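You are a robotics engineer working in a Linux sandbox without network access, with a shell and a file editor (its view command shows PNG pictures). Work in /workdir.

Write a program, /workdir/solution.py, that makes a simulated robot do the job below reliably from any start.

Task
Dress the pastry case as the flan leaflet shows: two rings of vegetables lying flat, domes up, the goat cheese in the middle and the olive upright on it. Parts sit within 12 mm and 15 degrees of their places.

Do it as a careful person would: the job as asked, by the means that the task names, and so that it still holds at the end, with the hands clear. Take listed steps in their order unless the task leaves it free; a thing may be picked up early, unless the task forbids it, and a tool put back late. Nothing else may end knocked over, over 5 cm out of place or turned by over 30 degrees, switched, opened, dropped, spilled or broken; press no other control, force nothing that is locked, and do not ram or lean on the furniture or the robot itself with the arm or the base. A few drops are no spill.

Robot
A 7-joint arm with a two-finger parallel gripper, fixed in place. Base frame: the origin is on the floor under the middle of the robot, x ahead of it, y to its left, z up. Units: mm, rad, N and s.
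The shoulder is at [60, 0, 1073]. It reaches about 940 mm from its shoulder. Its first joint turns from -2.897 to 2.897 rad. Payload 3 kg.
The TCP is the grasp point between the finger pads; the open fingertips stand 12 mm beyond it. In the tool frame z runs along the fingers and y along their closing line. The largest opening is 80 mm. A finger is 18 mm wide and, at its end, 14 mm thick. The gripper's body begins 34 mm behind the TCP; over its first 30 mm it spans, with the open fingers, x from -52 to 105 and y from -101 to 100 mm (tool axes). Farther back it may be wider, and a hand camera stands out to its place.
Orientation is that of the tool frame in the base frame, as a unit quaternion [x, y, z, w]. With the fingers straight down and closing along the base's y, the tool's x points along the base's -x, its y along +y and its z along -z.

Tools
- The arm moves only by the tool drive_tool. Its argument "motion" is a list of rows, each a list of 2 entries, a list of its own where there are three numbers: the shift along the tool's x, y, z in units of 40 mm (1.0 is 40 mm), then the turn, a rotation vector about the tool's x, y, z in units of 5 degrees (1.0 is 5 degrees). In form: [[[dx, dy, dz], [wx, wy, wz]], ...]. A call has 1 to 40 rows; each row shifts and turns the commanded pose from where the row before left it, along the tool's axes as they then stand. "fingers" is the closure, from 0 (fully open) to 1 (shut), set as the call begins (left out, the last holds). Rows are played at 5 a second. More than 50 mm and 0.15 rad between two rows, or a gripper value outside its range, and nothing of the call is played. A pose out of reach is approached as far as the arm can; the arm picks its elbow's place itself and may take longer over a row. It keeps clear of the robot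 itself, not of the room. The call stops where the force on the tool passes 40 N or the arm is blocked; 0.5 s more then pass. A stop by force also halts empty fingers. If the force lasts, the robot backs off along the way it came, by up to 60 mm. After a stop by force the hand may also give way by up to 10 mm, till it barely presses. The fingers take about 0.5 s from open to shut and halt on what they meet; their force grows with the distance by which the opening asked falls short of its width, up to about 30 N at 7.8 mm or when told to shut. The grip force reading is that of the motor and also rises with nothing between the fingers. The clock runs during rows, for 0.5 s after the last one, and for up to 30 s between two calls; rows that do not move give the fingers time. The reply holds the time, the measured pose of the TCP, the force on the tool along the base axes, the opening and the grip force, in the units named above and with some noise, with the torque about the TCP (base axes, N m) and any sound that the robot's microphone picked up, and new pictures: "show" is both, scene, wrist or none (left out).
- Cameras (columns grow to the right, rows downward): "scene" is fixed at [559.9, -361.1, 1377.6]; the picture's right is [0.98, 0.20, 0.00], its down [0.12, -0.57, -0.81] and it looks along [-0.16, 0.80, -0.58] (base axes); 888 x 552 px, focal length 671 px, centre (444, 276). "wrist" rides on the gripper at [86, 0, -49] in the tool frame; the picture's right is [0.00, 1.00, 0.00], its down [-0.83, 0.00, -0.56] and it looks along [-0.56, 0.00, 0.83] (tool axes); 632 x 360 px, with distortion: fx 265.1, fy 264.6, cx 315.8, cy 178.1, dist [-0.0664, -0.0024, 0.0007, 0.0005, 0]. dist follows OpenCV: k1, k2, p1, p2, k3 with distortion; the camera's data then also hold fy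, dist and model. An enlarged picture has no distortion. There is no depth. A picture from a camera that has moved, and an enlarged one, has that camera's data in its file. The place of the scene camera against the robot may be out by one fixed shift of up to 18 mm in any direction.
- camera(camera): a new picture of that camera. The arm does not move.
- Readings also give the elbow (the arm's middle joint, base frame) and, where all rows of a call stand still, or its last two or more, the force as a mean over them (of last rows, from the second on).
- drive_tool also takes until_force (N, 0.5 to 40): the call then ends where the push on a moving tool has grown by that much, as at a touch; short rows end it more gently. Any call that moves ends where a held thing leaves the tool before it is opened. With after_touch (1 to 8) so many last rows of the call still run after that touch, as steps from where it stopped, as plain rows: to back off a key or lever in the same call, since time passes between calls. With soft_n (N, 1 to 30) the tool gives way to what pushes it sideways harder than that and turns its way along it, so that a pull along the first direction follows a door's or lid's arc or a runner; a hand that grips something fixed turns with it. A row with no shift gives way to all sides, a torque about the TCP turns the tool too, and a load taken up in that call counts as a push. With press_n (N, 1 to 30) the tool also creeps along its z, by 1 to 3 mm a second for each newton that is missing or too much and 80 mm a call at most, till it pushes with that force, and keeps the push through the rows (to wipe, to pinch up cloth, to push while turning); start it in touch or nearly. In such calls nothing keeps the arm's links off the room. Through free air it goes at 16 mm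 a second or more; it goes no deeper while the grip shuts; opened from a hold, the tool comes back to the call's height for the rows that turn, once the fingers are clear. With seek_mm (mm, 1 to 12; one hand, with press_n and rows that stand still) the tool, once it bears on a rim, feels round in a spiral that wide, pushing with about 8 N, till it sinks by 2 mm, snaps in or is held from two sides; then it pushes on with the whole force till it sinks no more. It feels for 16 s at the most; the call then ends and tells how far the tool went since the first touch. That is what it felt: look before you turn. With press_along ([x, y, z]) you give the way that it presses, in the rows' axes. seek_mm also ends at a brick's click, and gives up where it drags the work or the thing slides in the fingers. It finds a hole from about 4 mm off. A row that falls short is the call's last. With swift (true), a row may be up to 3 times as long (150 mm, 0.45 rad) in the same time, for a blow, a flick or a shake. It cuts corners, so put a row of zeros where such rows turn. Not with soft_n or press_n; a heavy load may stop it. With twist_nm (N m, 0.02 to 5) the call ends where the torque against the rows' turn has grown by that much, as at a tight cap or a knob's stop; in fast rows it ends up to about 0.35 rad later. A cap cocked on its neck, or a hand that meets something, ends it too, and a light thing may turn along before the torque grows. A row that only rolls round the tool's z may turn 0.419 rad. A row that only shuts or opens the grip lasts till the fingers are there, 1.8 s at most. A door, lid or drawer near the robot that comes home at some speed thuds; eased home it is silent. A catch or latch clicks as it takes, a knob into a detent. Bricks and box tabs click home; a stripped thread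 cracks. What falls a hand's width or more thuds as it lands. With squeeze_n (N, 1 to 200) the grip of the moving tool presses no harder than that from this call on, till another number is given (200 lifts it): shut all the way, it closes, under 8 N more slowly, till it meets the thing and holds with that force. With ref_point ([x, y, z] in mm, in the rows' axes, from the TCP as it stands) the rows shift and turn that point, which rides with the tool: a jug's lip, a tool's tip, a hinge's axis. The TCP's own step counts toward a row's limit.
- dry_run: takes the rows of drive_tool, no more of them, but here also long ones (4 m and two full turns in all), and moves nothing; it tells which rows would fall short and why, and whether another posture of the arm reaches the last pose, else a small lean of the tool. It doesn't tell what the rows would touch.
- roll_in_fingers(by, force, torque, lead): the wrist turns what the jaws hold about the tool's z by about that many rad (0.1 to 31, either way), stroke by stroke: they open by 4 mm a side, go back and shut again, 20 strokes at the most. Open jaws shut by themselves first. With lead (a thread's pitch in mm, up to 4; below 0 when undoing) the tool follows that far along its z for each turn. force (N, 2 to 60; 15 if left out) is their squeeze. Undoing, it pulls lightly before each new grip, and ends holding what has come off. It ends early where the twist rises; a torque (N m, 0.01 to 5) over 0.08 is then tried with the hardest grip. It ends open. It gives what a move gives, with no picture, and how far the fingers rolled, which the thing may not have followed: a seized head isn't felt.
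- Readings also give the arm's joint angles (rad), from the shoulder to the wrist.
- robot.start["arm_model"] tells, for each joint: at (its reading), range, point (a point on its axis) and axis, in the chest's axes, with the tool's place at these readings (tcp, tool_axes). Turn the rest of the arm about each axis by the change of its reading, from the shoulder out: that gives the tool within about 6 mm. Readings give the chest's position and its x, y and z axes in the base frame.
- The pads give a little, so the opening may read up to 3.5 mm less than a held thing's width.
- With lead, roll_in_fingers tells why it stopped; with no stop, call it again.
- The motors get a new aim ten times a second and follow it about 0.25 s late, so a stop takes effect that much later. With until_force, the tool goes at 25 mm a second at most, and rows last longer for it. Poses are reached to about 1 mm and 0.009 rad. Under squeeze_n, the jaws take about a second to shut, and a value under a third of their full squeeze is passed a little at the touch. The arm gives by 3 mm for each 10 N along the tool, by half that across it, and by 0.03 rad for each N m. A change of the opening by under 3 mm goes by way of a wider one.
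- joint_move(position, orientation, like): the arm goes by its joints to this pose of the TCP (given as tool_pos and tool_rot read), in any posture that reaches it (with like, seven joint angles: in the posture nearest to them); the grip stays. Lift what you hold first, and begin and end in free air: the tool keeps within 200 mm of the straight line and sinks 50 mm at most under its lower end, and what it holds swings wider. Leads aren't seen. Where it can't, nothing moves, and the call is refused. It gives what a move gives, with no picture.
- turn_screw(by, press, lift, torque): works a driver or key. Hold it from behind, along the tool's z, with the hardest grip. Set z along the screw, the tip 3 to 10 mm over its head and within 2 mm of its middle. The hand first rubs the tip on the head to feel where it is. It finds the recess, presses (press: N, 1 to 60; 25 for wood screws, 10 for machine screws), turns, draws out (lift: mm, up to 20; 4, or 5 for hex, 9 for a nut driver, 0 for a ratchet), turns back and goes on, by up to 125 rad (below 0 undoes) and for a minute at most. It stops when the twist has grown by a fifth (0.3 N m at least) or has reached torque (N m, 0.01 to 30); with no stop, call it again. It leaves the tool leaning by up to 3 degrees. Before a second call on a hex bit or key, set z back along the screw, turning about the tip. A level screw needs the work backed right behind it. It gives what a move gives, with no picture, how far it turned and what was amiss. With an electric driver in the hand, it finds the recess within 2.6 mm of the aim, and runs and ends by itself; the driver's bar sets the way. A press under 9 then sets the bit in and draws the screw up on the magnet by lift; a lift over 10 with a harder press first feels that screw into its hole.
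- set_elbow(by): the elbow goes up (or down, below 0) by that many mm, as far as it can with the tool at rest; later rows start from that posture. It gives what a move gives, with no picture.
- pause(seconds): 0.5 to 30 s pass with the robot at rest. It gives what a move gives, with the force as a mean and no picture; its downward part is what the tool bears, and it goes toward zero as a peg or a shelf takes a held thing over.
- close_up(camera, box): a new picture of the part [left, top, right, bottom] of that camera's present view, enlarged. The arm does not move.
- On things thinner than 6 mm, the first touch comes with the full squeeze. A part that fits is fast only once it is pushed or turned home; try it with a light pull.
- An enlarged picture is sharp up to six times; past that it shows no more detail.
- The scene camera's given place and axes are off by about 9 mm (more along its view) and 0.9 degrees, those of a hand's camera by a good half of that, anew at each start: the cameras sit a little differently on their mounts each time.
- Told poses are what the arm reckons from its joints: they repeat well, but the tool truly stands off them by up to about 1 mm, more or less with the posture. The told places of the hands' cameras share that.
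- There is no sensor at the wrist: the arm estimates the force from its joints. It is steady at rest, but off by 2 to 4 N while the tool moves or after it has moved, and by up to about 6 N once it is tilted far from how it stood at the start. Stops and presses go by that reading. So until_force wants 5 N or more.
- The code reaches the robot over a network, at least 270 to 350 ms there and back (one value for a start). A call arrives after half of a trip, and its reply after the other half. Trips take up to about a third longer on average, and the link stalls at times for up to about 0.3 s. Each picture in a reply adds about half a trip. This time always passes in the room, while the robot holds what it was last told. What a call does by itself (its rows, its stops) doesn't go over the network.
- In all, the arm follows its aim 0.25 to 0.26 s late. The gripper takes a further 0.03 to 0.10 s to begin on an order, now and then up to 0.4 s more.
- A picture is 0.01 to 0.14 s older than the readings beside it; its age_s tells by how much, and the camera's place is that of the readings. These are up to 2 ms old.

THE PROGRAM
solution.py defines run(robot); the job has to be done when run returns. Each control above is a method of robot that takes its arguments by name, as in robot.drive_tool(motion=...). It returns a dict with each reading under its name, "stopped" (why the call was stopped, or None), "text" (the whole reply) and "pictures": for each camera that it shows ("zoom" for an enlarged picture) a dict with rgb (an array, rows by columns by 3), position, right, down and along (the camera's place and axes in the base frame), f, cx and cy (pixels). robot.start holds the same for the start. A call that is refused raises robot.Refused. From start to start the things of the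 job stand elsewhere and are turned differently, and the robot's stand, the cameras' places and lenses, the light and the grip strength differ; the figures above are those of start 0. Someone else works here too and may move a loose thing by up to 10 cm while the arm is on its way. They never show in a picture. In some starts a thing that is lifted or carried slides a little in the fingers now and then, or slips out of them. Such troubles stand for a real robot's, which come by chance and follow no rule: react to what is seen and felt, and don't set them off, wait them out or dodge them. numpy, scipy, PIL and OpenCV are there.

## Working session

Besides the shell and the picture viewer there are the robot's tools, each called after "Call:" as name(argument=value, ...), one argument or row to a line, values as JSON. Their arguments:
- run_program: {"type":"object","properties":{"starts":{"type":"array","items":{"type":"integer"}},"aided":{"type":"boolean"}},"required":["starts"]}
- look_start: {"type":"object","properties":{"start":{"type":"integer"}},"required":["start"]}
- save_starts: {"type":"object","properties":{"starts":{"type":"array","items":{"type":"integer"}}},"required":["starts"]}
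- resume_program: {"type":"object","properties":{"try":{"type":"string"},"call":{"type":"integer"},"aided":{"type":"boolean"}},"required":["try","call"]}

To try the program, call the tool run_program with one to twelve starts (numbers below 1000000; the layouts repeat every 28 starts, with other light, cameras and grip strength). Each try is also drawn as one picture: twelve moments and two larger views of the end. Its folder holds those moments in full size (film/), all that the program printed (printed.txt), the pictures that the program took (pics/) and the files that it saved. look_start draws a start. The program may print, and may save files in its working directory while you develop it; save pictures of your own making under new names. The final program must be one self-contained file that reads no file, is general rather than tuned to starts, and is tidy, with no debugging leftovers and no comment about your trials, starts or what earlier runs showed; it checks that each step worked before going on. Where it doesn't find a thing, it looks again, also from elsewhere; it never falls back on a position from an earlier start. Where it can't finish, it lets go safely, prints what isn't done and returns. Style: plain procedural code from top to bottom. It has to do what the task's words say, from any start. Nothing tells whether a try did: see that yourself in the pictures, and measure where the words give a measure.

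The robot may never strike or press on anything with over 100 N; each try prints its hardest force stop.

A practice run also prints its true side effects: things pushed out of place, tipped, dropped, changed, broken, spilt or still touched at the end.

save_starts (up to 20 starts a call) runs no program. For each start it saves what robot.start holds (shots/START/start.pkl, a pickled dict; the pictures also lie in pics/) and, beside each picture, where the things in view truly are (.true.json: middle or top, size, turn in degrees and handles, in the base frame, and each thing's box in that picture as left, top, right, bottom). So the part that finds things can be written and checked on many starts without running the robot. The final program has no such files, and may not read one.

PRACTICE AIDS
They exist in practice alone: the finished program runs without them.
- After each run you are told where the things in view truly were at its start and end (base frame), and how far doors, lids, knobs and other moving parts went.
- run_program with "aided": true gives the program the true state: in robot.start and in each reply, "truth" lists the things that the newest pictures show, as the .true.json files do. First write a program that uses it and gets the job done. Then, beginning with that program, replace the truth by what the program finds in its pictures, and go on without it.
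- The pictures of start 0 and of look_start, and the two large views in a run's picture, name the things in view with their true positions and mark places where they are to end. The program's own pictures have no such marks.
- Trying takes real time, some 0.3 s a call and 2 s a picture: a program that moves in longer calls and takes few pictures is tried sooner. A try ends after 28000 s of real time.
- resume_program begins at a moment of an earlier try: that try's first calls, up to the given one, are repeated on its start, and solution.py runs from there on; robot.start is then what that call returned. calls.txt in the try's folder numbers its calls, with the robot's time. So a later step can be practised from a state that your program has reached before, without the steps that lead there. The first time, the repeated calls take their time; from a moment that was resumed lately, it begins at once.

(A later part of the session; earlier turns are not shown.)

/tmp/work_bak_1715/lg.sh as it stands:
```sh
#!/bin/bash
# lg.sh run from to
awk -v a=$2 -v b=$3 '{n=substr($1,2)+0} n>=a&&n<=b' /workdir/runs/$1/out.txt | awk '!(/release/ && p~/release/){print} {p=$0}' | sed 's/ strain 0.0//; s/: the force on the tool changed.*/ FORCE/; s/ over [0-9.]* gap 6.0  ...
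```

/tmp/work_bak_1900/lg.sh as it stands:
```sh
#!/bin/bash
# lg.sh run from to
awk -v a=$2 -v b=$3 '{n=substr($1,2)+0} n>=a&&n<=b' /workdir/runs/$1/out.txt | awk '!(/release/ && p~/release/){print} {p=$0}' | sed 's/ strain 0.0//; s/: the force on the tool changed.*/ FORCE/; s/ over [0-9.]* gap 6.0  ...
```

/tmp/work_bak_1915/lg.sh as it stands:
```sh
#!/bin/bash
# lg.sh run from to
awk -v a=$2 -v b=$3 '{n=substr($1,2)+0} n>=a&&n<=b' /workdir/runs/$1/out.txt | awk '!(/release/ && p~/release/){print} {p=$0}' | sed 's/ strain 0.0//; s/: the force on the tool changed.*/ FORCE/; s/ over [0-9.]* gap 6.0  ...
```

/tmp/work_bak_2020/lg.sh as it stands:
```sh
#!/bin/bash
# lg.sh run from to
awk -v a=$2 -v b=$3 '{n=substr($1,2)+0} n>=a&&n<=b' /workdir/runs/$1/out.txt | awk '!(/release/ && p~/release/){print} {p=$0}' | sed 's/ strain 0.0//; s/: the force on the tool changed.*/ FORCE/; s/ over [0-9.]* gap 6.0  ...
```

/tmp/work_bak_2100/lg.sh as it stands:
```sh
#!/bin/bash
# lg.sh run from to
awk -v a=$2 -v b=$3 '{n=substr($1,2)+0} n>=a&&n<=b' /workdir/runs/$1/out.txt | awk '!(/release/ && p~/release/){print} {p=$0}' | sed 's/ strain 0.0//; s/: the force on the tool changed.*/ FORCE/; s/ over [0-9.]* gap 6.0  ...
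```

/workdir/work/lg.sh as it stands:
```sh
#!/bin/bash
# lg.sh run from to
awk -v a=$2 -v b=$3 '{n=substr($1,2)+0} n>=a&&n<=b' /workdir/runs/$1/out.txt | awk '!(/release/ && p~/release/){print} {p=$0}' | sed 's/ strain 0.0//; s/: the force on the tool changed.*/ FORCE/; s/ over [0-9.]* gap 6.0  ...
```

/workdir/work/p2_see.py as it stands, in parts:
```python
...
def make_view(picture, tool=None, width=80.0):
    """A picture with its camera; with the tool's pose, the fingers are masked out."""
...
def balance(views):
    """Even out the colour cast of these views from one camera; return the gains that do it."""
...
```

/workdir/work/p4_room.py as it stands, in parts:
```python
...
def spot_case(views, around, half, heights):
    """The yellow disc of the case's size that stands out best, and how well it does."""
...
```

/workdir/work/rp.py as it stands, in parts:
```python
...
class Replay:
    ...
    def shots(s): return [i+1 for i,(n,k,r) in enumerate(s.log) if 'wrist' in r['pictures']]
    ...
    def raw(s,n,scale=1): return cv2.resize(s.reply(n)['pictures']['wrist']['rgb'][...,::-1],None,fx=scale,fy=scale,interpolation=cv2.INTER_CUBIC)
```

Call:
run_program(
  starts=[168,169,170,171,172,173,174,175,176,177,178,181],
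)

```text
start 168: the program ran to its end; ended at 945 s after 458 calls; force stops 0; side effects: none; picture: runs/022_start168/film.png
truly, at the start (base frame, mm): pastry case middle [493.0, 499.0, 775.0], turned 41.0 degrees; tomato half middle [284.0, 442.0, 772.0], turned -63.0 degrees; courgette round middle [186.0, 458.0, 766.0], turned -97.0 degrees; aubergine round middle [597.0, 185.0, 770.0], turned 143.0 degrees; tomato half middle [223.0, 523.0, 772.0], turned -156.0 degrees; courgette round middle [275.0, 578.0, 770.0], turned -98.0 degrees; aubergine round middle [667.0, 119.0, 770.0], turned -12.0 degrees; tomato half middle [340.0, 599.0, 772.0], turned -47.0 degrees; courgette round middle [264.0, 685.0, 770.0], turned -22.0 degrees; aubergine round middle [320.0, 373.0, 770.0], turned -134.0 degrees; tomato half middle [438.0, 719.0, 760.0], turned 112.0 degrees; courgette round middle [313.0, 727.0, 770.0], turned 136.0 degrees; aubergine round middle [744.0, 417.0, 758.0], turned 140.0 degrees; onion round middle [363.0, 307.0, 770.0], turned -99.0 degrees; mushroom cap middle [103.0, 630.0, 771.0], turned -117.0 degrees; onion round middle [678.0, 240.0, 770.0], turned 54.0 degrees
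truly, at the end (base frame, mm): pastry case middle [493.0, 499.0, 775.0], turned 41.0 degrees; tomato half middle [424.0, 567.0, 781.0], turned -47.0 degrees; courgette round middle [467.0, 406.0, 779.0], turned -46.0 degrees; aubergine round middle [403.0, 477.0, 779.0], turned 85.0 degrees; tomato half middle [424.0, 431.0, 781.0], turned 146.0 degrees; courgette round middle [585.0, 477.0, 779.0], turned -155.0 degrees; aubergine round middle [515.0, 413.0, 779.0], turned 71.0 degrees; tomato half middle [561.0, 430.0, 781.0], turned -97.0 degrees; courgette round middle [399.0, 522.0, 779.0], turned -125.0 degrees; aubergine round middle [467.0, 585.0, 779.0], turned -49.0 degrees; tomato half middle [559.0, 567.0, 781.0], turned 112.0 degrees; courgette round middle [515.0, 592.0, 779.0], turned -146.0 degrees; aubergine round middle [581.0, 520.0, 779.0], turned 157.0 degrees; onion round middle [527.0, 536.0, 779.0], turned -51.0 degrees; mushroom cap middle [455.0, 462.0, 780.0], turned 160.0 degrees; onion round middle [443.0, 512.0, 779.0], turned 112.0 degrees
The flan is dressed.

start 169: the program ran to its end; ended at 979 s after 477 calls; force stops 0; side effects: none; picture: runs/022_start169/film.png
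truly, at the start (base frame, mm): pastry case middle [403.0, 488.0, 775.0], turned -45.0 degrees; tomato half middle [152.0, 487.0, 768.0], turned 114.0 degrees; courgette round middle [117.0, 609.0, 770.0], turned 93.0 degrees; aubergine round middle [531.0, 223.0, 770.0], turned -162.0 degrees; tomato half middle [183.0, 556.0, 772.0], turned 116.0 degrees; courgette round middle [179.0, 668.0, 770.0], turned -82.0 degrees; aubergine round middle [322.0, 320.0, 766.0], turned -156.0 degrees; tomato half middle [282.0, 654.0, 772.0], turned 155.0 degrees; courgette round middle [494.0, 660.0, 758.0], turned -21.0 degrees; aubergine round middle [588.0, 109.0, 770.0], turned 32.0 degrees; tomato half middle [550.0, 601.0, 766.0], turned 3.0 degrees; courgette round middle [441.0, 705.0, 765.0], turned -22.0 degrees; aubergine round middle [625.0, 380.0, 770.0], turned -63.0 degrees; onion round middle [721.0, 303.0, 770.0], turned 57.0 degrees; mushroom cap middle [51.0, 589.0, 766.0], turned -49.0 degrees; onion round middle [665.0, 497.0, 758.0], turned -23.0 degrees
truly, at the end (base frame, mm): pastry case middle [403.0, 488.0, 775.0], turned -45.0 degrees; tomato half middle [335.0, 420.0, 781.0], turned 107.0 degrees; courgette round middle [380.0, 395.0, 779.0], turned 20.0 degrees; aubergine round middle [314.0, 467.0, 779.0], turned 132.0 degrees; tomato half middle [336.0, 556.0, 781.0], turned 70.0 degrees; courgette round middle [310.0, 511.0, 779.0], turned -46.0 degrees; aubergine round middle [381.0, 578.0, 779.0], turned -57.0 degrees; tomato half middle [470.0, 555.0, 781.0], turned -131.0 degrees; courgette round middle [496.0, 465.0, 779.0], turned -48.0 degrees; aubergine round middle [428.0, 401.0, 779.0], turned 57.0 degrees; tomato half middle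 [471.0, 419.0, 781.0], turned -61.0 degrees; courgette round middle [427.0, 580.0, 779.0], turned -155.0 degrees; aubergine round middle [489.0, 513.0, 779.0], turned -80.0 degrees; onion round middle [416.0, 439.0, 779.0], turned 54.0 degrees; mushroom cap middle [366.0, 452.0, 780.0], turned -53.0 degrees; onion round middle [441.0, 525.0, 779.0], turned -32.0 degrees
The flan is dressed.

start 170: the program ran to its end; ended at 15360 s after 6501 calls; force stops 3, the hardest at 40 N; side effects: sun case broken; picture: runs/022_start170/film.png
truly, at the start (base frame, mm): pastry case middle [509.0, 382.0, 775.0], turned -45.0 degrees; tomato half middle [291.0, 448.0, 772.0], turned 141.0 degrees; courgette round middle [224.0, 503.0, 770.0], turned 93.0 degrees; aubergine round middle [766.0, 407.0, 758.0], turned 143.0 degrees; tomato half middle [555.0, 612.0, 760.0], turned -17.0 degrees; courgette round middle [239.0, 401.0, 765.0], turned 67.0 degrees; aubergine round middle [608.0, 180.0, 770.0], turned 123.0 degrees; tomato half middle [399.0, 559.0, 772.0], turned 86.0 degrees; courgette round middle [335.0, 615.0, 770.0], turned -22.0 degrees; aubergine round middle [827.0, 122.0, 770.0], turned 33.0 degrees; tomato half middle [449.0, 605.0, 772.0], turned -38.0 degrees; courgette round middle [384.0, 656.0, 770.0], turned 136.0 degrees; aubergine round middle [689.0, 472.0, 758.0], turned -131.0 degrees; onion round middle [684.0, 54.0, 770.0], turned -19.0 degrees; mushroom cap middle [290.0, 352.0, 766.0], turned -41.0 degrees; onion round middle [568.0, 73.0, 765.0], turned -141.0 degrees
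truly, at the end (base frame, mm): pastry case middle [521.0, 388.0, 774.0], turned -43.0 degrees; tomato half middle [471.0, 296.0, 780.0], turned 14.0 degrees; courgette round middle [243.0, 488.0, 770.0], turned 161.0 degrees; aubergine round middle [312.0, 587.0, 787.0], turned -15.0 degrees; tomato half middle [157.0, 574.0, 772.0], turned 61.0 degrees; courgette round middle [313.0, 587.0, 770.0], turned -178.0 degrees; aubergine round middle [424.0, 363.0, 778.0], turned 58.0 degrees; tomato half middle [412.0, 545.0, 772.0], turned 80.0 degrees; courgette round middle [551.0, 177.0, 770.0], turned 98.0 degrees; aubergine round middle [603.0, 454.0, 778.0], turned 5.0 degrees; tomato half middle [240.0, 483.0, 789.0], turned -175.0 degrees; courgette round middle [287.0, 617.0, 770.0], turned -80.0 degrees; aubergine round middle [622.0, 418.0, 778.0], turned 2.0 degrees; onion round middle [530.0, 337.0, 778.0], turned -85.0 degrees; mushroom cap middle [313.0, 417.0, 771.0], turned 49.0 degrees; onion round middle [467.0, 402.0, 778.0], turned 168.0 degrees
Not done: no part sits properly at the place of: tomato, tomato, tomato, tomato, courgette, courgette, courgette, courgette, aubergine, aubergine, aubergine, onion, mushroom, mushroom, mushroom

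start 171: the program ran to its end; ended at 896 s after 426 calls; force stops 0; side effects: none; picture: runs/022_start171/film.png
truly, at the start (base frame, mm): pastry case middle [438.0, 382.0, 775.0], turned -45.0 degrees; tomato half middle [220.0, 448.0, 772.0], turned 141.0 degrees; courgette round middle [153.0, 503.0, 770.0], turned 93.0 degrees; aubergine round middle [540.0, 230.0, 770.0], turned 5.0 degrees; tomato half middle [273.0, 498.0, 772.0], turned 39.0 degrees; courgette round middle [214.0, 562.0, 770.0], turned -82.0 degrees; aubergine round middle [636.0, 327.0, 770.0], turned 52.0 degrees; tomato half middle [436.0, 630.0, 769.0], turned -86.0 degrees; courgette round middle [264.0, 615.0, 770.0], turned -22.0 degrees; aubergine round middle [747.0, 65.0, 766.0], turned -76.0 degrees; tomato half middle [529.0, 574.0, 760.0], turned -22.0 degrees; courgette round middle [175.0, 396.0, 766.0], turned 98.0 degrees; aubergine round middle [803.0, 216.0, 770.0], turned -173.0 degrees; onion round middle [672.0, 175.0, 770.0], turned 114.0 degrees; mushroom cap middle [103.0, 559.0, 771.0], turned -117.0 degrees; onion round middle [523.0, 156.0, 770.0], turned 46.0 degrees
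truly, at the end (base frame, mm): pastry case middle [438.0, 382.0, 775.0], turned -45.0 degrees; tomato half middle [370.0, 313.0, 781.0], turned -135.0 degrees; courgette round middle [416.0, 289.0, 779.0], turned 21.0 degrees; aubergine round middle [419.0, 470.0, 779.0], turned 16.0 degrees; tomato half middle [371.0, 450.0, 781.0], turned -14.0 degrees; courgette round middle [348.0, 406.0, 779.0], turned -4.0 degrees; aubergine round middle [526.0, 405.0, 779.0], turned 119.0 degrees; tomato half middle [507.0, 450.0, 781.0], turned -90.0 degrees; courgette round middle [462.0, 473.0, 779.0], turned 56.0 degrees; aubergine round middle [464.0, 294.0, 779.0], turned -53.0 degrees; tomato half middle [508.0, 315.0, 781.0], turned 39.0 degrees; courgette round middle [532.0, 356.0, 779.0], turned -115.0 degrees; aubergine round middle [353.0, 356.0, 779.0], turned 119.0 degrees; onion round middle [390.0, 395.0, 779.0], turned -164.0 degrees; mushroom cap middle [402.0, 344.0, 780.0], turned -33.0 degrees; onion round middle [476.0, 415.0, 779.0], turned 106.0 degrees
The flan is dressed.

start 172: the program ran to its end; ended at 980 s after 467 calls; force stops 0; side effects: none; picture: runs/022_start172/film.png
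truly, at the start (base frame, mm): pastry case middle [509.0, 382.0, 775.0], turned -45.0 degrees; tomato half middle [264.0, 409.0, 772.0], turned 40.0 degrees; courgette round middle [224.0, 503.0, 770.0], turned 93.0 degrees; aubergine round middle [849.0, 118.0, 770.0], turned -14.0 degrees; tomato half middle [324.0, 484.0, 772.0], turned 140.0 degrees; courgette round middle [513.0, 642.0, 758.0], turned -38.0 degrees; aubergine round middle [790.0, 158.0, 770.0], turned -157.0 degrees; tomato half middle [406.0, 543.0, 772.0], turned -71.0 degrees; courgette round middle [335.0, 615.0, 770.0], turned -22.0 degrees; aubergine round middle [742.0, 90.0, 770.0], turned -87.0 degrees; tomato half middle [449.0, 605.0, 772.0], turned -38.0 degrees; courgette round middle [384.0, 656.0, 770.0], turned 136.0 degrees; aubergine round middle [779.0, 277.0, 770.0], turned 57.0 degrees; onion round middle [481.0, 163.0, 766.0], turned -38.0 degrees; mushroom cap middle [174.0, 559.0, 771.0], turned -117.0 degrees; onion round middle [639.0, 199.0, 770.0], turned -122.0 degrees
truly, at the end (base frame, mm): pastry case middle [509.0, 382.0, 775.0], turned -45.0 degrees; tomato half middle [442.0, 315.0, 781.0], turned -31.0 degrees; courgette round middle [417.0, 405.0, 779.0], turned 171.0 degrees; aubergine round middle [530.0, 293.0, 779.0], turned -49.0 degrees; tomato half middle [577.0, 314.0, 781.0], turned -169.0 degrees; courgette round middle [602.0, 359.0, 779.0], turned -91.0 degrees; aubergine round middle [486.0, 469.0, 779.0], turned -47.0 degrees; tomato half middle [442.0, 449.0, 781.0], turned 33.0 degrees; courgette round middle [486.0, 291.0, 779.0], turned -94.0 degrees; aubergine round middle [424.0, 357.0, 779.0], turned -80.0 degrees; tomato half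 middle [578.0, 450.0, 781.0], turned -96.0 degrees; courgette round middle [532.0, 473.0, 779.0], turned -146.0 degrees; aubergine round middle [596.0, 405.0, 779.0], turned 34.0 degrees; onion round middle [460.0, 394.0, 779.0], turned -82.0 degrees; mushroom cap middle [473.0, 344.0, 780.0], turned 173.0 degrees; onion round middle [523.0, 331.0, 779.0], turned -34.0 degrees
The flan is dressed.

start 173: the program ran to its end; ended at 910 s after 438 calls; force stops 0; side effects: none; picture: runs/022_start173/film.png
truly, at the start (base frame, mm): pastry case middle [403.0, 417.0, 775.0], turned -45.0 degrees; tomato half middle [185.0, 484.0, 772.0], turned 141.0 degrees; courgette round middle [117.0, 538.0, 770.0], turned 93.0 degrees; aubergine round middle [582.0, 265.0, 770.0], turned 34.0 degrees; tomato half middle [237.0, 533.0, 772.0], turned 39.0 degrees; courgette round middle [179.0, 597.0, 770.0], turned -82.0 degrees; aubergine round middle [639.0, 387.0, 770.0], turned -111.0 degrees; tomato half middle [282.0, 583.0, 772.0], turned 155.0 degrees; courgette round middle [342.0, 652.0, 770.0], turned 80.0 degrees; aubergine round middle [735.0, 202.0, 770.0], turned -46.0 degrees; tomato half middle [494.0, 589.0, 766.0], turned -48.0 degrees; courgette round middle [424.0, 669.0, 758.0], turned 151.0 degrees; aubergine round middle [562.0, 518.0, 764.0], turned 7.0 degrees; onion round middle [542.0, 103.0, 770.0], turned 174.0 degrees; mushroom cap middle [201.0, 370.0, 766.0], turned -20.0 degrees; onion round middle [686.0, 161.0, 770.0], turned 56.0 degrees
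truly, at the end (base frame, mm): pastry case middle [403.0, 417.0, 775.0], turned -45.0 degrees; tomato half middle [336.0, 350.0, 781.0], turned 96.0 degrees; courgette round middle [380.0, 324.0, 779.0], turned 163.0 degrees; aubergine round middle [316.0, 396.0, 779.0], turned -39.0 degrees; tomato half middle [335.0, 485.0, 781.0], turned 85.0 degrees; courgette round middle [311.0, 440.0, 779.0], turned 176.0 degrees; aubergine round middle [383.0, 505.0, 779.0], turned -34.0 degrees; tomato half middle [471.0, 485.0, 781.0], turned 118.0 degrees; courgette round middle [427.0, 509.0, 779.0], turned 157.0 degrees; aubergine round middle [428.0, 330.0, 779.0], turned -143.0 degrees; tomato half middle [471.0, 349.0, 781.0], turned 24.0 degrees; courgette round middle [496.0, 394.0, 779.0], turned 93.0 degrees; aubergine round middle [494.0, 437.0, 779.0], turned 20.0 degrees; onion round middle [354.0, 431.0, 779.0], turned 117.0 degrees; mushroom cap middle [454.0, 402.0, 780.0], turned -68.0 degrees; onion round middle [417.0, 369.0, 779.0], turned 131.0 degrees
The flan is dressed.

start 174: the program ran to its end; ended at 941 s after 448 calls; force stops 0; side effects: none; picture: runs/022_start174/film.png
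truly, at the start (base frame, mm): pastry case middle [509.0, 453.0, 775.0], turned -45.0 degrees; tomato half middle [232.0, 483.0, 769.0], turned -129.0 degrees; courgette round middle [224.0, 574.0, 770.0], turned 93.0 degrees; aubergine round middle [617.0, 280.0, 770.0], turned -114.0 degrees; tomato half middle [355.0, 552.0, 772.0], turned 163.0 degrees; courgette round middle [511.0, 732.0, 758.0], turned 118.0 degrees; aubergine round middle [433.0, 277.0, 766.0], turned -160.0 degrees; tomato half middle [410.0, 618.0, 772.0], turned -165.0 degrees; courgette round middle [335.0, 685.0, 770.0], turned -22.0 degrees; aubergine round middle [738.0, 496.0, 758.0], turned 2.0 degrees; tomato half middle [449.0, 676.0, 772.0], turned -38.0 degrees; courgette round middle [384.0, 727.0, 770.0], turned 136.0 degrees; aubergine round middle [669.0, 551.0, 765.0], turned 125.0 degrees; onion round middle [816.0, 398.0, 765.0], turned 134.0 degrees; mushroom cap middle [174.0, 630.0, 771.0], turned -117.0 degrees; onion round middle [734.0, 81.0, 770.0], turned -48.0 degrees
truly, at the end (base frame, mm): pastry case middle [509.0, 453.0, 775.0], turned -45.0 degrees; tomato half middle [442.0, 385.0, 781.0], turned -130.0 degrees; courgette round middle [417.0, 475.0, 779.0], turned 171.0 degrees; aubergine round middle [529.0, 363.0, 779.0], turned 144.0 degrees; tomato half middle [577.0, 385.0, 781.0], turned 113.0 degrees; courgette round middle [604.0, 427.0, 779.0], turned 76.0 degrees; aubergine round middle [420.0, 432.0, 779.0], turned -152.0 degrees; tomato half middle [442.0, 520.0, 781.0], turned -93.0 degrees; courgette round middle [487.0, 360.0, 779.0], turned -94.0 degrees; aubergine round middle [488.0, 542.0, 779.0], turned -56.0 degrees; tomato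 half middle [577.0, 521.0, 781.0], turned -22.0 degrees; courgette round middle [533.0, 543.0, 779.0], turned 3.0 degrees; aubergine round middle [596.0, 476.0, 779.0], turned 69.0 degrees; onion round middle [547.0, 488.0, 779.0], turned 111.0 degrees; mushroom cap middle [473.0, 416.0, 780.0], turned 175.0 degrees; onion round middle [523.0, 402.0, 779.0], turned -56.0 degrees
The flan is dressed.

start 175: the program ran to its end; ended at 941 s after 445 calls; force stops 0; side effects: none; picture: runs/022_start175/film.png
truly, at the start (base frame, mm): pastry case middle [297.0, 453.0, 775.0], turned -45.0 degrees; tomato half middle [27.0, 478.0, 769.0], turned -30.0 degrees; courgette round middle [11.0, 574.0, 770.0], turned 93.0 degrees; aubergine round middle [437.0, 164.0, 770.0], turned -136.0 degrees; tomato half middle [131.0, 568.0, 772.0], turned 39.0 degrees; courgette round middle [73.0, 632.0, 770.0], turned -82.0 degrees; aubergine round middle [564.0, 435.0, 766.0], turned 56.0 degrees; tomato half middle [201.0, 612.0, 772.0], turned -9.0 degrees; courgette round middle [123.0, 685.0, 770.0], turned -22.0 degrees; aubergine round middle [604.0, 257.0, 770.0], turned -17.0 degrees; tomato half middle [237.0, 676.0, 772.0], turned -38.0 degrees; courgette round middle [319.0, 686.0, 765.0], turned -55.0 degrees; aubergine round middle [501.0, 216.0, 770.0], turned -96.0 degrees; onion round middle [455.0, 88.0, 770.0], turned -18.0 degrees; mushroom cap middle [-38.0, 630.0, 771.0], turned -117.0 degrees; onion round middle [334.0, 190.0, 770.0], turned 2.0 degrees
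truly, at the end (base frame, mm): pastry case middle [297.0, 453.0, 775.0], turned -45.0 degrees; tomato half middle [228.0, 385.0, 781.0], turned -29.0 degrees; courgette round middle [273.0, 364.0, 779.0], turned 21.0 degrees; aubergine round middle [209.0, 433.0, 779.0], turned 136.0 degrees; tomato half middle [231.0, 521.0, 781.0], turned 92.0 degrees; courgette round middle [208.0, 478.0, 779.0], turned -3.0 degrees; aubergine round middle [387.0, 474.0, 779.0], turned -114.0 degrees; tomato half middle [366.0, 385.0, 781.0], turned 33.0 degrees; courgette round middle [320.0, 544.0, 779.0], turned -94.0 degrees; aubergine round middle [319.0, 365.0, 779.0], turned 61.0 degrees; tomato half middle [366.0, 520.0, 781.0], turned -96.0 degrees; courgette round middle [389.0, 430.0, 779.0], turned -87.0 degrees; aubergine round middle [272.0, 539.0, 779.0], turned -113.0 degrees; onion round middle [312.0, 404.0, 779.0], turned 53.0 degrees; mushroom cap middle [263.0, 415.0, 780.0], turned -35.0 degrees; onion round middle [335.0, 489.0, 779.0], turned -86.0 degrees
The flan is dressed.

start 176: the program ran to its end; ended at 967 s after 454 calls; force stops 0; side effects: none; picture: runs/022_start176/film.png
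truly, at the start (base frame, mm): pastry case middle [291.0, 532.0, 775.0], turned -45.0 degrees; tomato half middle [16.0, 553.0, 768.0], turned 147.0 degrees; courgette round middle [5.0, 651.0, 770.0], turned 93.0 degrees; aubergine round middle [469.0, 160.0, 770.0], turned 27.0 degrees; tomato half middle [63.0, 511.0, 769.0], turned 135.0 degrees; courgette round middle [109.0, 646.0, 770.0], turned -116.0 degrees; aubergine round middle [577.0, 508.0, 764.0], turned -165.0 degrees; tomato half middle [235.0, 770.0, 772.0], turned -33.0 degrees; courgette round middle [116.0, 764.0, 770.0], turned -22.0 degrees; aubergine round middle [401.0, 221.0, 770.0], turned 40.0 degrees; tomato half middle [440.0, 645.0, 760.0], turned 27.0 degrees; courgette round middle [164.0, 805.0, 770.0], turned 136.0 degrees; aubergine round middle [669.0, 417.0, 758.0], turned -42.0 degrees; onion round middle [545.0, 365.0, 770.0], turned -99.0 degrees; mushroom cap middle [-130.0, 698.0, 765.0], turned -115.0 degrees; onion round middle [381.0, 368.0, 770.0], turned 133.0 degrees
truly, at the end (base frame, mm): pastry case middle [291.0, 532.0, 775.0], turned -45.0 degrees; tomato half middle [224.0, 463.0, 781.0], turned 150.0 degrees; courgette round middle [201.0, 555.0, 779.0], turned 163.0 degrees; aubergine round middle [203.0, 510.0, 779.0], turned 75.0 degrees; tomato half middle [224.0, 599.0, 781.0], turned -177.0 degrees; courgette round middle [384.0, 510.0, 779.0], turned -165.0 degrees; aubergine round middle [379.0, 556.0, 779.0], turned -149.0 degrees; tomato half middle [359.0, 600.0, 781.0], turned -66.0 degrees; courgette round middle [267.0, 441.0, 779.0], turned -92.0 degrees; aubergine round middle [267.0, 619.0, 779.0], turned -59.0 degrees; tomato half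 middle [361.0, 465.0, 781.0], turned 87.0 degrees; courgette round middle [314.0, 622.0, 779.0], turned 160.0 degrees; aubergine round middle [318.0, 445.0, 779.0], turned 56.0 degrees; onion round middle [307.0, 483.0, 779.0], turned -107.0 degrees; mushroom cap middle [254.0, 495.0, 780.0], turned -124.0 degrees; onion round middle [329.0, 567.0, 779.0], turned -142.0 degrees
The flan is dressed.

start 177: the program ran to its end; ended at 886 s after 420 calls; force stops 0; side effects: none; picture: runs/022_start177/film.png
truly, at the start (base frame, mm): pastry case middle [368.0, 382.0, 775.0], turned -45.0 degrees; tomato half middle [139.0, 424.0, 772.0], turned 33.0 degrees; courgette round middle [82.0, 503.0, 770.0], turned 93.0 degrees; aubergine round middle [532.0, 170.0, 770.0], turned -122.0 degrees; tomato half middle [213.0, 490.0, 772.0], turned 102.0 degrees; courgette round middle [143.0, 562.0, 770.0], turned -82.0 degrees; aubergine round middle [605.0, 212.0, 770.0], turned -101.0 degrees; tomato half middle [278.0, 547.0, 772.0], turned -77.0 degrees; courgette round middle [194.0, 615.0, 770.0], turned -22.0 degrees; aubergine round middle [599.0, 67.0, 770.0], turned -61.0 degrees; tomato half middle [308.0, 605.0, 772.0], turned -38.0 degrees; courgette round middle [344.0, 654.0, 766.0], turned -142.0 degrees; aubergine round middle [523.0, 485.0, 765.0], turned -61.0 degrees; onion round middle [677.0, 260.0, 770.0], turned 119.0 degrees; mushroom cap middle [32.0, 559.0, 771.0], turned -117.0 degrees; onion round middle [647.0, 151.0, 770.0], turned 146.0 degrees
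truly, at the end (base frame, mm): pastry case middle [368.0, 382.0, 775.0], turned -45.0 degrees; tomato half middle [301.0, 314.0, 781.0], turned -12.0 degrees; courgette round middle [346.0, 288.0, 779.0], turned 21.0 degrees; aubergine round middle [345.0, 468.0, 779.0], turned -137.0 degrees; tomato half middle [301.0, 449.0, 781.0], turned -168.0 degrees; courgette round middle [277.0, 407.0, 779.0], turned -4.0 degrees; aubergine round middle [281.0, 357.0, 779.0], turned -26.0 degrees; tomato half middle [438.0, 314.0, 781.0], turned -32.0 degrees; courgette round middle [392.0, 474.0, 779.0], turned 56.0 degrees; aubergine round middle [390.0, 292.0, 779.0], turned 129.0 degrees; tomato half middle [437.0, 450.0, 781.0], turned -80.0 degrees; courgette round middle [461.0, 358.0, 779.0], turned -179.0 degrees; aubergine round middle [456.0, 406.0, 779.0], turned -45.0 degrees; onion round middle [318.0, 395.0, 779.0], turned 85.0 degrees; mushroom cap middle [335.0, 343.0, 780.0], turned 171.0 degrees; onion round middle [383.0, 330.0, 779.0], turned -126.0 degrees
The flan is dressed.

start 178: the program ran to its end; ended at 933 s after 451 calls; force stops 0; side effects: none; picture: runs/022_start178/film.png
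truly, at the start (base frame, mm): pastry case middle [438.0, 453.0, 775.0], turned -45.0 degrees; tomato half middle [194.0, 491.0, 772.0], turned -2.0 degrees; courgette round middle [153.0, 574.0, 770.0], turned 93.0 degrees; aubergine round middle [769.0, 183.0, 770.0], turned 88.0 degrees; tomato half middle [267.0, 540.0, 772.0], turned -62.0 degrees; courgette round middle [214.0, 632.0, 770.0], turned -82.0 degrees; aubergine round middle [730.0, 264.0, 770.0], turned 169.0 degrees; tomato half middle [301.0, 610.0, 772.0], turned 44.0 degrees; courgette round middle [264.0, 685.0, 770.0], turned -22.0 degrees; aubergine round middle [544.0, 284.0, 770.0], turned -141.0 degrees; tomato half middle [503.0, 670.0, 760.0], turned 106.0 degrees; courgette round middle [414.0, 734.0, 765.0], turned -8.0 degrees; aubergine round middle [701.0, 375.0, 770.0], turned -83.0 degrees; onion round middle [540.0, 98.0, 765.0], turned 165.0 degrees; mushroom cap middle [103.0, 630.0, 771.0], turned -117.0 degrees; onion round middle [640.0, 76.0, 770.0], turned -79.0 degrees
truly, at the end (base frame, mm): pastry case middle [438.0, 453.0, 775.0], turned -45.0 degrees; tomato half middle [370.0, 385.0, 781.0], turned -47.0 degrees; courgette round middle [415.0, 360.0, 779.0], turned 21.0 degrees; aubergine round middle [458.0, 365.0, 779.0], turned 165.0 degrees; tomato half middle [370.0, 521.0, 781.0], turned -17.0 degrees; courgette round middle [348.0, 476.0, 779.0], turned -4.0 degrees; aubergine round middle [350.0, 432.0, 779.0], turned -129.0 degrees; tomato half middle [506.0, 522.0, 781.0], turned -20.0 degrees; courgette round middle [461.0, 545.0, 779.0], turned -102.0 degrees; aubergine round middle [527.0, 473.0, 779.0], turned -165.0 degrees; tomato half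 middle [506.0, 385.0, 781.0], turned 166.0 degrees; courgette round middle [531.0, 431.0, 779.0], turned -42.0 degrees; aubergine round middle [418.0, 542.0, 779.0], turned 174.0 degrees; onion round middle [475.0, 490.0, 779.0], turned 144.0 degrees; mushroom cap middle [400.0, 414.0, 780.0], turned 170.0 degrees; onion round middle [453.0, 405.0, 779.0], turned -87.0 degrees
The flan is dressed.

start 181: the program ran to its end; ended at 906 s after 424 calls; force stops 0; side effects: none; picture: runs/022_start181/film.png
truly, at the start (base frame, mm): pastry case middle [438.0, 453.0, 775.0], turned -45.0 degrees; tomato half middle [185.0, 479.0, 772.0], turned 52.0 degrees; courgette round middle [153.0, 574.0, 770.0], turned 93.0 degrees; aubergine round middle [747.0, 194.0, 770.0], turned -120.0 degrees; tomato half middle [230.0, 540.0, 772.0], turned 51.0 degrees; courgette round middle [377.0, 685.0, 770.0], turned 107.0 degrees; aubergine round middle [723.0, 441.0, 758.0], turned -139.0 degrees; tomato half middle [317.0, 618.0, 772.0], turned 155.0 degrees; courgette round middle [264.0, 685.0, 770.0], turned -22.0 degrees; aubergine round middle [630.0, 313.0, 770.0], turned 39.0 degrees; tomato half middle [508.0, 653.0, 760.0], turned -7.0 degrees; courgette round middle [313.0, 727.0, 770.0], turned 136.0 degrees; aubergine round middle [812.0, 311.0, 770.0], turned 143.0 degrees; onion round middle [624.0, 100.0, 770.0], turned 15.0 degrees; mushroom cap middle [103.0, 630.0, 771.0], turned -117.0 degrees; onion round middle [460.0, 183.0, 766.0], turned 49.0 degrees
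truly, at the end (base frame, mm): pastry case middle [439.0, 452.0, 775.0], turned -45.0 degrees; tomato half middle [372.0, 379.0, 781.0], turned -3.0 degrees; courgette round middle [346.0, 474.0, 779.0], turned 171.0 degrees; aubergine round middle [353.0, 425.0, 779.0], turned 173.0 degrees; tomato half middle [371.0, 519.0, 781.0], turned 102.0 degrees; courgette round middle [533.0, 429.0, 779.0], turned 42.0 degrees; aubergine round middle [418.0, 538.0, 779.0], turned 163.0 degrees; tomato half middle [506.0, 519.0, 781.0], turned 109.0 degrees; courgette round middle [417.0, 358.0, 779.0], turned -93.0 degrees; aubergine round middle [525.0, 475.0, 779.0], turned 122.0 degrees; tomato half middle [507.0, 384.0, 781.0], turned 53.0 degrees; courgette round middle [461.0, 544.0, 779.0], turned -146.0 degrees; aubergine round middle [464.0, 364.0, 779.0], turned 16.0 degrees; onion round middle [453.0, 403.0, 779.0], turned 89.0 degrees; mushroom cap middle [403.0, 412.0, 780.0], turned 168.0 degrees; onion round middle [389.0, 465.0, 779.0], turned 3.0 degrees
The flan is dressed.
```

```bash
cd /workdir/work; ./lg.sh 022_start170 0 130 260 | head -80
```

```text
[9] table cas(663,225,819.0|0|0.17) [571.3 304.1 793. ] [873.  316.5] -45.23 0.031 leaflet 0.91
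[21] mount [-2.5  5.9  9.2] [ 3.   4.  -3.7] [762.5]
[21] table cas(672,234,779.5|0|0.04) [512.7 382.7 753.5] [870. 339.] -45.31 0.026 leaflet 0.89
[39] stock aub(609,180,771.0|0|0.78) aub(767,407,758.2|2|0.69) che(800,238,770.5|0|1.19) cou(239,401,764.0|22|0.82) cou(385,656,769.9|3|0.72) cou(336,615,770.7|2|0.71) mus(341,494,771.0|2|0.93) mus(291,352,764.3|34|0.84) mus(490,672,759.2|31|0.83) oli(684,240,
[39] mount [-2.9  6.6  8.9] [ 5.6  5.9 -4.2] [762.4]
[39] table cas(679,238,779.4|0|0.12) [511.6 384.5 753.4] [870. 333.] -44.90 0.027 leaflet 0.80
[39] stock aub(609,180,770.9|0|0.87) aub(766,407,758.9|2|0.74) che(800,238,770.4|0|1.24) cou(239,401,765.4|23|0.86) cou(384,656,770.8|3|0.76) cou(336,615,771.2|3|0.74) cou(224,503,770.9|3|0.71) mus(340,494,772.0|1|0.96) mus(291,352,766.0|33|0.89) mus(489,672,7
[41] case cas(681,237,779.4|0|0.17) [ 2.1 -1.   0. ]
[43] case cas(505,381,779.4|0|0.55) [-174.   143.2    0. ]
[45] case cas(506,382,779.4|0|0.46) [1.5 0.  0. ]
[51] in case 4 aub(435,323,770.9|0|0.87) oli(510,384,772.4|0|0.79) | 16
[51] === place 0 tomato try 0 clock 123.5
[51] grip tom(555,611,751.9|172|0.67) cost -0.9 yaw 220 lean 38 strain 0.2
[53] grip tom(555,611,751.9|172|0.67) cost -2.6 yaw 220 lean 38 strain 0.2
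[55] grip tom(558,614,760.4|29|0.91) cost 1.4 yaw 219 lean 11 strain 0.1
[57] grip tom(559,614,760.7|31|0.86) cost 0.0 yaw 220 lean 10 strain 0.1
[61] shut 38.2 3.0 [2.1, -1.1, 0.7]
[63] held 0.32 -> 0.44 [ 0.9 -0.   5.4] [-1.8 -0.  -2.5] turn 26
[63] release cost -11.8 gap 5.0 room 3.0 miss 0.0 lift 0.2 flat 40 slant 0 yaw 150 lean 40
[65] held 0.41 -> 0.53 [ 0.9 -0.   5.4] [-1.9 -0.  -2.4] turn 26
[67] case cas(504,376,779.4|0|0.50) [-0.4 -5.3  0. ]
[69] case cas(499,381,779.4|0|0.49) [-5.4 -0.4  0. ]
[71] case cas(505,378,779.4|0|0.44) [ 0.8 -3.1  0. ]
[71] in case 1 | 15
[71] release cost -12.1 gap 5.0 room 3.0 miss 0.0 lift 0.2 flat 40 slant 0 yaw 135 lean 40
[73] held 0.37 -> 0.53 [ 0.9 -0.   5.4] [-1.8 -0.  -2.3] turn 25
[75] case cas(502,374,779.4|0|0.66) [-3.  -7.3  0. ]
[75] in case 1 | 15
[75] release cost -12.1 gap 5.0 room 3.0 miss 0.0 lift 0.2 flat 40 slant 0 yaw 135 lean 40
[77] held 0.40 -> 0.53 [ 0.9 -0.   5.4] [-1.8 -0.  -2.2] turn 25
[78] drive 8 [ 0.6 -0.2  8.1] stopped in row 7 FORCE
[78] down [ 0.6 -0.2  8.1] [2.3, -1.6, 1.7] 38.2
[78] release cost -11.8 gap 4.8 room 3.0 miss 0.0 lift 0.2 flat 40 slant 0 yaw 105 lean 40
[80] held 0.62 -> 0.65 [ 0.9 -0.   5.4] [ 1.6 -0.   2.4] turn -21
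[81] drive 10 [ 0.5  0.3 24.5] stopped in row 6 FORCE
[81] down [ 0.5  0.3 24.5] [2.7, -2.5, 3.1] 37.8
[86] case cas(506,382,779.4|0|0.70) [4.2 7.9 0. ]
[86] in case 1 | 16
[86] === place 0 tomato try 1 clock 194.1
[86] grip tom(652,221,763.8|0|0.00) cost -4.8 yaw 105 lean 0
[86] grip tom(652,221,763.8|0|0.00) cost -4.8 yaw 105 lean 0
[90] grip tom(654,216,772.8|31|0.92) cost -3.0 yaw 88 lean 24
[94] case cas(506,383,779.4|0|0.52) [-0.   1.1  0. ]
[94] in case 1 | 17
[94] grip tom(653,216,773.0|32|0.83) cost -6.3 yaw 94 lean 33
[96] grip tom(653,216,772.9|32|0.92) cost -6.3 yaw 90 lean 32
[99] drive 8 [-0.1 -5.5 10.5] stopped in row 6 FORCE
[102] LOST OR MISSED [652.  208.4 828.8] 80.0
[106] case cas(506,383,779.4|0|0.65) [0.1 0.8 0. ]
[106] in case 1 | 17
[112] searched [652.  208.4 753.4] che(800,238,770.4|0|1.32) tom(652,218,771.6|26|0.97) oni(767,160,770.9|0|0.90) oni(569,73,765.9|28|0.77) aub(627,97,769.9|2|0.93) oni(684,55,772.8|7|0.69) oli(684,241,771.1|4|0.89) 18
[112] === place 0 tomato try 2 clock 254.3
[112] grip tom(652,218,771.6|26|0.97) cost -3.1 yaw 72 lean 18
[112] grip tom(652,218,771.6|26|0.97) cost -3.1 yaw 72 lean 18
[114] grip tom(652,218,771.6|26|0.97) cost -4.6 yaw 72 lean 18
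[118] case cas(506,384,779.4|0|0.47) [-0.1  1.5  0. ]
[120] case cas(506,383,779.4|0|0.43) [ 0.1 -0.   0. ]
[122] case cas(507,383,779.4|0|0.44) [0.7 0.1 0. ]
[122] in case 1 | 18
[122] grip tom(650,219,772.4|20|0.83) cost -4.7 yaw 32 lean 20
[124] grip tom(652,221,773.0|3|0.91) cost -6.2 yaw 36 lean 3
[128] shut 37.8 2.2 [3.1, -0.4, 0.9]
[130] held 0.48 -> 0.50 [-0.1  0.   4.3] [ 0.4 -0.   1.2] turn 8
[130] release cost -12.1 gap 5.0 room 3.0 miss 0.0 lift 0.0 flat 0 slant 0 yaw -30 lean 0
```

```bash
cd /workdir/work && for r in ../runs/022*; do echo $(basename $r) $(grep -E '\] (mount)' $r/out.txt | tail -1) $(grep -E '\] (table)' $r/out.txt | tail -1); done; cat rp.py
```

```text
022_start168 [39] mount [-3.5 0.5 -4.6] [-3.2 1.6 0.1] [771.4] [39] table cas(492,499,788.4|0|0.91) [437.5 452.7 762.4] [856.5 327. ] -44.86 0.027 leaflet 0.89
022_start169 [42] mount [-0. 1.4 7.8] [-3.5 1.4 -2.6] [772.] [42] table cas(403,488,789.0|0|0.91) [403.3 487.8 763. ] [858. 325.5] -45.01 0.035 leaflet 0.90
022_start170 [39] mount [-2.9 6.6 8.9] [ 5.6 5.9 -4.2] [762.4] [39] table cas(679,238,779.4|0|0.12) [511.6 384.5 753.4] [870. 333.] -44.90 0.027 leaflet 0.80
022_start171 [39] mount [ 6.4 2.8 -11.7] [-14.1 8.5 -4.2] [771.5] [39] table cas(440,381,788.5|0|0.93) [440.2 381.3 762.5] [856.5 327. ] -45.10 0.035 leaflet 0.93
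022_start172 [39] mount [-1.9 0.7 10.3] [12.8 1.6 7. ] [772.7] [39] table cas(510,382,789.7|0|0.92) [509.4 381.7 763.7] [856.5 327. ] -45.14 0.037 leaflet 0.90
022_start173 [39] mount [1.7 0.7 1.8] [ -4. -11.9 6.5] [771.3] [39] table cas(403,417,788.3|0|0.92) [404. 416.4 762.3] [858. 325.5] -45.06 0.035 leaflet 0.90
022_start174 [39] mount [ 2.5 0.4 -0.6] [-5.1 4.2 5.2] [771.3] [39] table cas(510,453,788.3|0|0.92) [509.5 451.5 762.3] [858. 327.] -45.14 0.035 leaflet 0.94
022_start175 [39] mount [ 2.8 -0.7 4. ] [ 0.3 3.4 -2.7] [771.8] [39] table cas(298,454,788.8|0|0.92) [298.5 453. 762.8] [858. 328.5] -45.06 0.034 leaflet 0.91
022_start176 [39] mount [2.5 0.5 1.7] [-0.7 2.9 -2.3] [771.] [39] table cas(292,532,788.0|0|0.92) [291.6 531.9 762. ] [856.5 325.5] -44.73 0.033 leaflet 0.91
022_start177 [39] mount [-3.4 2.2 8.9] [ 5.8 -3. 1.2] [771.1] [39] table cas(369,381,788.1|0|0.87) [369.6 381. 762.1] [858. 327.] -45.05 0.037 leaflet 0.93
022_start178 [39] mount [ 2.8 -5. 6.8] [-2.9 2.2 2. ] [771.3] [39] table cas(438,453,788.3|0|0.93) [438.6 452.7 762.3] [858. 325.5] -45.02 0.035 leaflet 0.94
022_start181 [39] mount [ 4.1 -4.3 -0.3] [ 5.6 -7.2 -5.9] [771.3] [39] table cas(438,451,788.3|0|0.91) [439. 450.9 762.3] [858. 328.5] -44.91 0.035 leaflet 0.95
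# loads a run's log; view(n) gives the wrist view of call n
from lib import *
import os,time
class Replay:
    class Refused(Exception): pass
    def __init__(s,run):
        s.dir=f'/workdir/runs/{run}'; s.start,s.log=pickle.load(open(s.dir+'/log.pkl','rb')); s.n=0
        s.files={}
        for c in ('wrist','scene'):
            fs=sorted(glob.glob(f'{s.dir}/pics/*_{c}.png'),key=lambda f:int(os.path.basename(f).split('_')[0]))
            calls=[i+1 for i,(n,k,r) in enumerate(s.log) if c in r['pictures']]
            s.files.update({(n,c):f for n,f in zip(calls,fs[len(fs)-len(calls):])})
    def reply(s,n):
        name,k,r=s.log[n-1]; r=dict(r)
        r['pictures']={c:dict(p,rgb=cv2.imread(s.files[n,c])[...,::-1].copy()) for c,p in r['pictures'].items()}
        return r
    def __getattr__(s,name):
        def call(**k):
            s.n+=1
            assert s.log[s.n-1][0]==name,(s.n,name,s.log[s.n-1][0])
            return s.reply(s.n)
        return call
    def view(s,job,n):
        r=s.reply(n); p=r['pictures']['wrist']
        fr=Rotation.from_matrix(np.array([p['right'],p['down'],p['along']]).T@CAMERA_AXES).as_matrix()
        v=make_view(p,(p['position']-fr@CAMERA_AT,fr),next(x[2]['width'] for x in s.log[n-1::-1] if 'width' in x[2])); aim_view(v,job['mount']); v['job']=job; v['n']=n; v['rgb']*=s.gains()
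        return v
    def gains(s):
        if 'g' not in s.__dict__: s.g=balance([make_view(s.reply(n)['pictures']['wrist']) for n in s.shots()[:4]])
        return s.g
    def shots(s): return [i+1 for i,(n,k,r) in enumerate(s.log) if 'wrist' in r['pictures']]
    def job(s,n):
        if 'jobs' not in s.__dict__: s.jobs=pickle.load(open(s.dir+'/jobs.pkl','rb'))
        j=s.jobs[max(k for k in s.jobs if k<=n)]
        return dict(j,things=[dict(t) for t in j['things']],reading=next(x[2] for x in s.log[n-1::-1] if 'width' in x[2]))
    def raw(s,n,scale=1): return cv2.resize(s.reply(n)['pictures']['wrist']['rgb'][...,::-1],None,fx=scale,fy=scale,interpolation=cv2.INTER_CUBIC)
```

```bash
cd /workdir/work && cat lib.py; rm -f t.png; cat > e70.py <<'E'
from rp import *
R=Replay('022_start170')
print([ (i+1,n) for i,(n,k,r) in enumerate(R.log[:22])])
ims=[cv2.resize(R.start['pictures']['scene']['rgb'][...,::-1],(632,360))]+[R.raw(n) for n in R.shots()[:5]]
cv2.imwrite('t.png',np.vstack([np.hstack(ims[i:i+2]) for i in (0,2,4)]))
v=make_view(R.start['pictures']['scene']); print(balance([v])); print(spot_case([v],np.zeros(3),1100,np.arange(600,920,20)))
pickle.dump((R.start,R.log[:200],{k:f for k,f in R.files.items() if k[0]<=200}),open('r170.pkl','wb'))
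E
time python e70.py
```

```text
import glob
for f in sorted(glob.glob('/workdir/work/p[0-9]_*.py')): exec(compile(open(f).read(),f,'exec'))
from d import *
CAMAX=np.array([[0,1,0],[-0.8269,0,-0.5625],[-0.5625,0,0.8269]])
def tool_of(pic,pos):
    Rc=np.array([pic['right'],pic['down'],pic['along']]); return np.array(pos,float),Rotation.from_matrix(Rc.T@CAMAX).as_matrix()
def kind_of(t):
    for k in list(COUNT)+['case']:
        if k in t['name']: return k
def draw(view,things,scale=1,box=None):
    im=cv2.resize(view['rgb'][...,::-1]*(0.6+0.4*view['free'][...,None]),None,fx=scale,fy=scale,interpolation=cv2.INTER_CUBIC).clip(0,255).astype('u1').copy()
    for t in things:
        if not in_sight(view,t): continue
        p=(project(view,outline(view,t)[0])+.5)*scale-.5
        for q in p: cv2.circle(im,tuple(np.rint(q).astype(int)),0 if scale<2 else 1,(255,255,0),-1)
        q=(project(view,np.array([t['centre'],t['centre']+t['axis']*20]))+.5)*scale-.5
        cv2.line(im,tuple(np.rint(q[0]).astype(int)),tuple(np.rint(q[1]).astype(int)),(255,0,0),1)
    return im
def crop(view,t,n=220,w=70):
    c=project(view,t['centre']); s=n/(w/np.linalg.norm(t['centre']-view['place'])*view['focal'][0])
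    M=np.array([[s,0,n/2-s*c[0]],[0,s,n/2-s*c[1]]])
    im=cv2.warpAffine(view['rgb'][...,::-1]*(0.6+0.4*view['free'][...,None]),M,(n,n),flags=cv2.INTER_CUBIC).clip(0,255).astype('u1').copy()
    p=project(view,outline(view,t)[0])*s+M[:,2]
    for q in p: cv2.circle(im,tuple(np.rint(q).astype(int)),1,(255,255,0),-1)
    cv2.putText(im,'%s %.2f %d z%.0f'%(t['kind'][:3],t['score'],np.degrees(angle_between(t['axis'],UP)),t['centre'][2]),(2,12),0,0.45,(255,255,255),1)
    return im
def crop_e(view,t,reach=3,n=220,w=70):
    im=crop(view,t,n,w)
    c=project(view,t['centre']); s=n/(w/np.linalg.norm(t['centre']-view['place'])*view['focal'][0])
    sp,o,f,st,_=find_edges(view,t,reach)
    if len(sp):
        for q,k in zip((project(view,sp+o*f[:,None])-c)*s+n/2,st):
            if k>0.05: cv2.circle(im,tuple(np.rint(q).astype(int)),2 if k>.5 else 1,(0,255,255) if k>.5 else (255,0,255),-1)
    return im
np.set_printoptions(precision=2,suppress=True,linewidth=170)
DBG=[]
def stage1(s,run='009'):
    D=pickle.load(open(f'/workdir/runs/{run}_start{s}/log.pkl','rb')); job=D['job']; vs=[]; T={}
    import os
    if os.path.exists(f'mount{s}.pkl'): g=pickle.load(open(f'mount{s}.pkl','rb'))[1]; job['mount']=g[:6]; job['fill']=g[6]
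    for tag,p,w,tr in D['log']:
        if tag=='find': continue
        fr=Rotation.from_matrix(np.array([p['right'],p['down'],p['along']]).T@CAMERA_AXES).as_matrix()
        v=make_view(p,(p['position']-fr@CAMERA_AT,fr),w); aim_view(v,job['mount']); v['tag']=tag; vs.append(v)
        for t in tr or []: T[tuple(t['centre'])]=t
    g=balance(vs[:4])
    for v in vs[4:]: v['rgb']*=g
    if 'fill' in job: map_table(job,vs,np.append(job['case']['centre'][:2],job['fill']))
    for v in vs: v['job']=job
    return job,vs,list(T.values())
S1=[0,3,4,6,8,9,10,12,13]
def note(*x,job=None):
    if VERBOSE: print(*x)
VERBOSE=False
def show(t): return "%s(%.0f,%.0f,%.1f|%d|%.2f)" % (t["kind"][:3], *t["centre"], np.degrees(tilt(t)), t["score"])
def show_pose(p, f):
    l, y, t = lean_and_yaw(p, f)
    return "yaw %.0f lean %.0f strain %.1f" % (np.degrees(y), np.degrees(length(l)), strain(p, f))
[(1, 'drive_tool'), (2, 'drive_tool'), (3, 'camera'), (4, 'drive_tool'), (5, 'camera'), (6, 'drive_tool'), (7, 'camera'), (8, 'drive_tool'), (9, 'camera'), (10, 'drive_tool'), (11, 'camera'), (12, 'drive_tool'), (13, 'camera'), (14, 'drive_tool'), (15, 'camera'), (16, 'drive_tool'), (17, 'camera'), (18, 'drive_tool'), (19, 'camera'), (20, 'drive_tool'), (21, 'camera'), (22, 'drive_tool')]
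[0.99 1.   1.08]
(np.float32(0.8674283), array([535., 350., 840.]))
real	0m9.252s
user	0m5.100s
sys	0m0.684s
```

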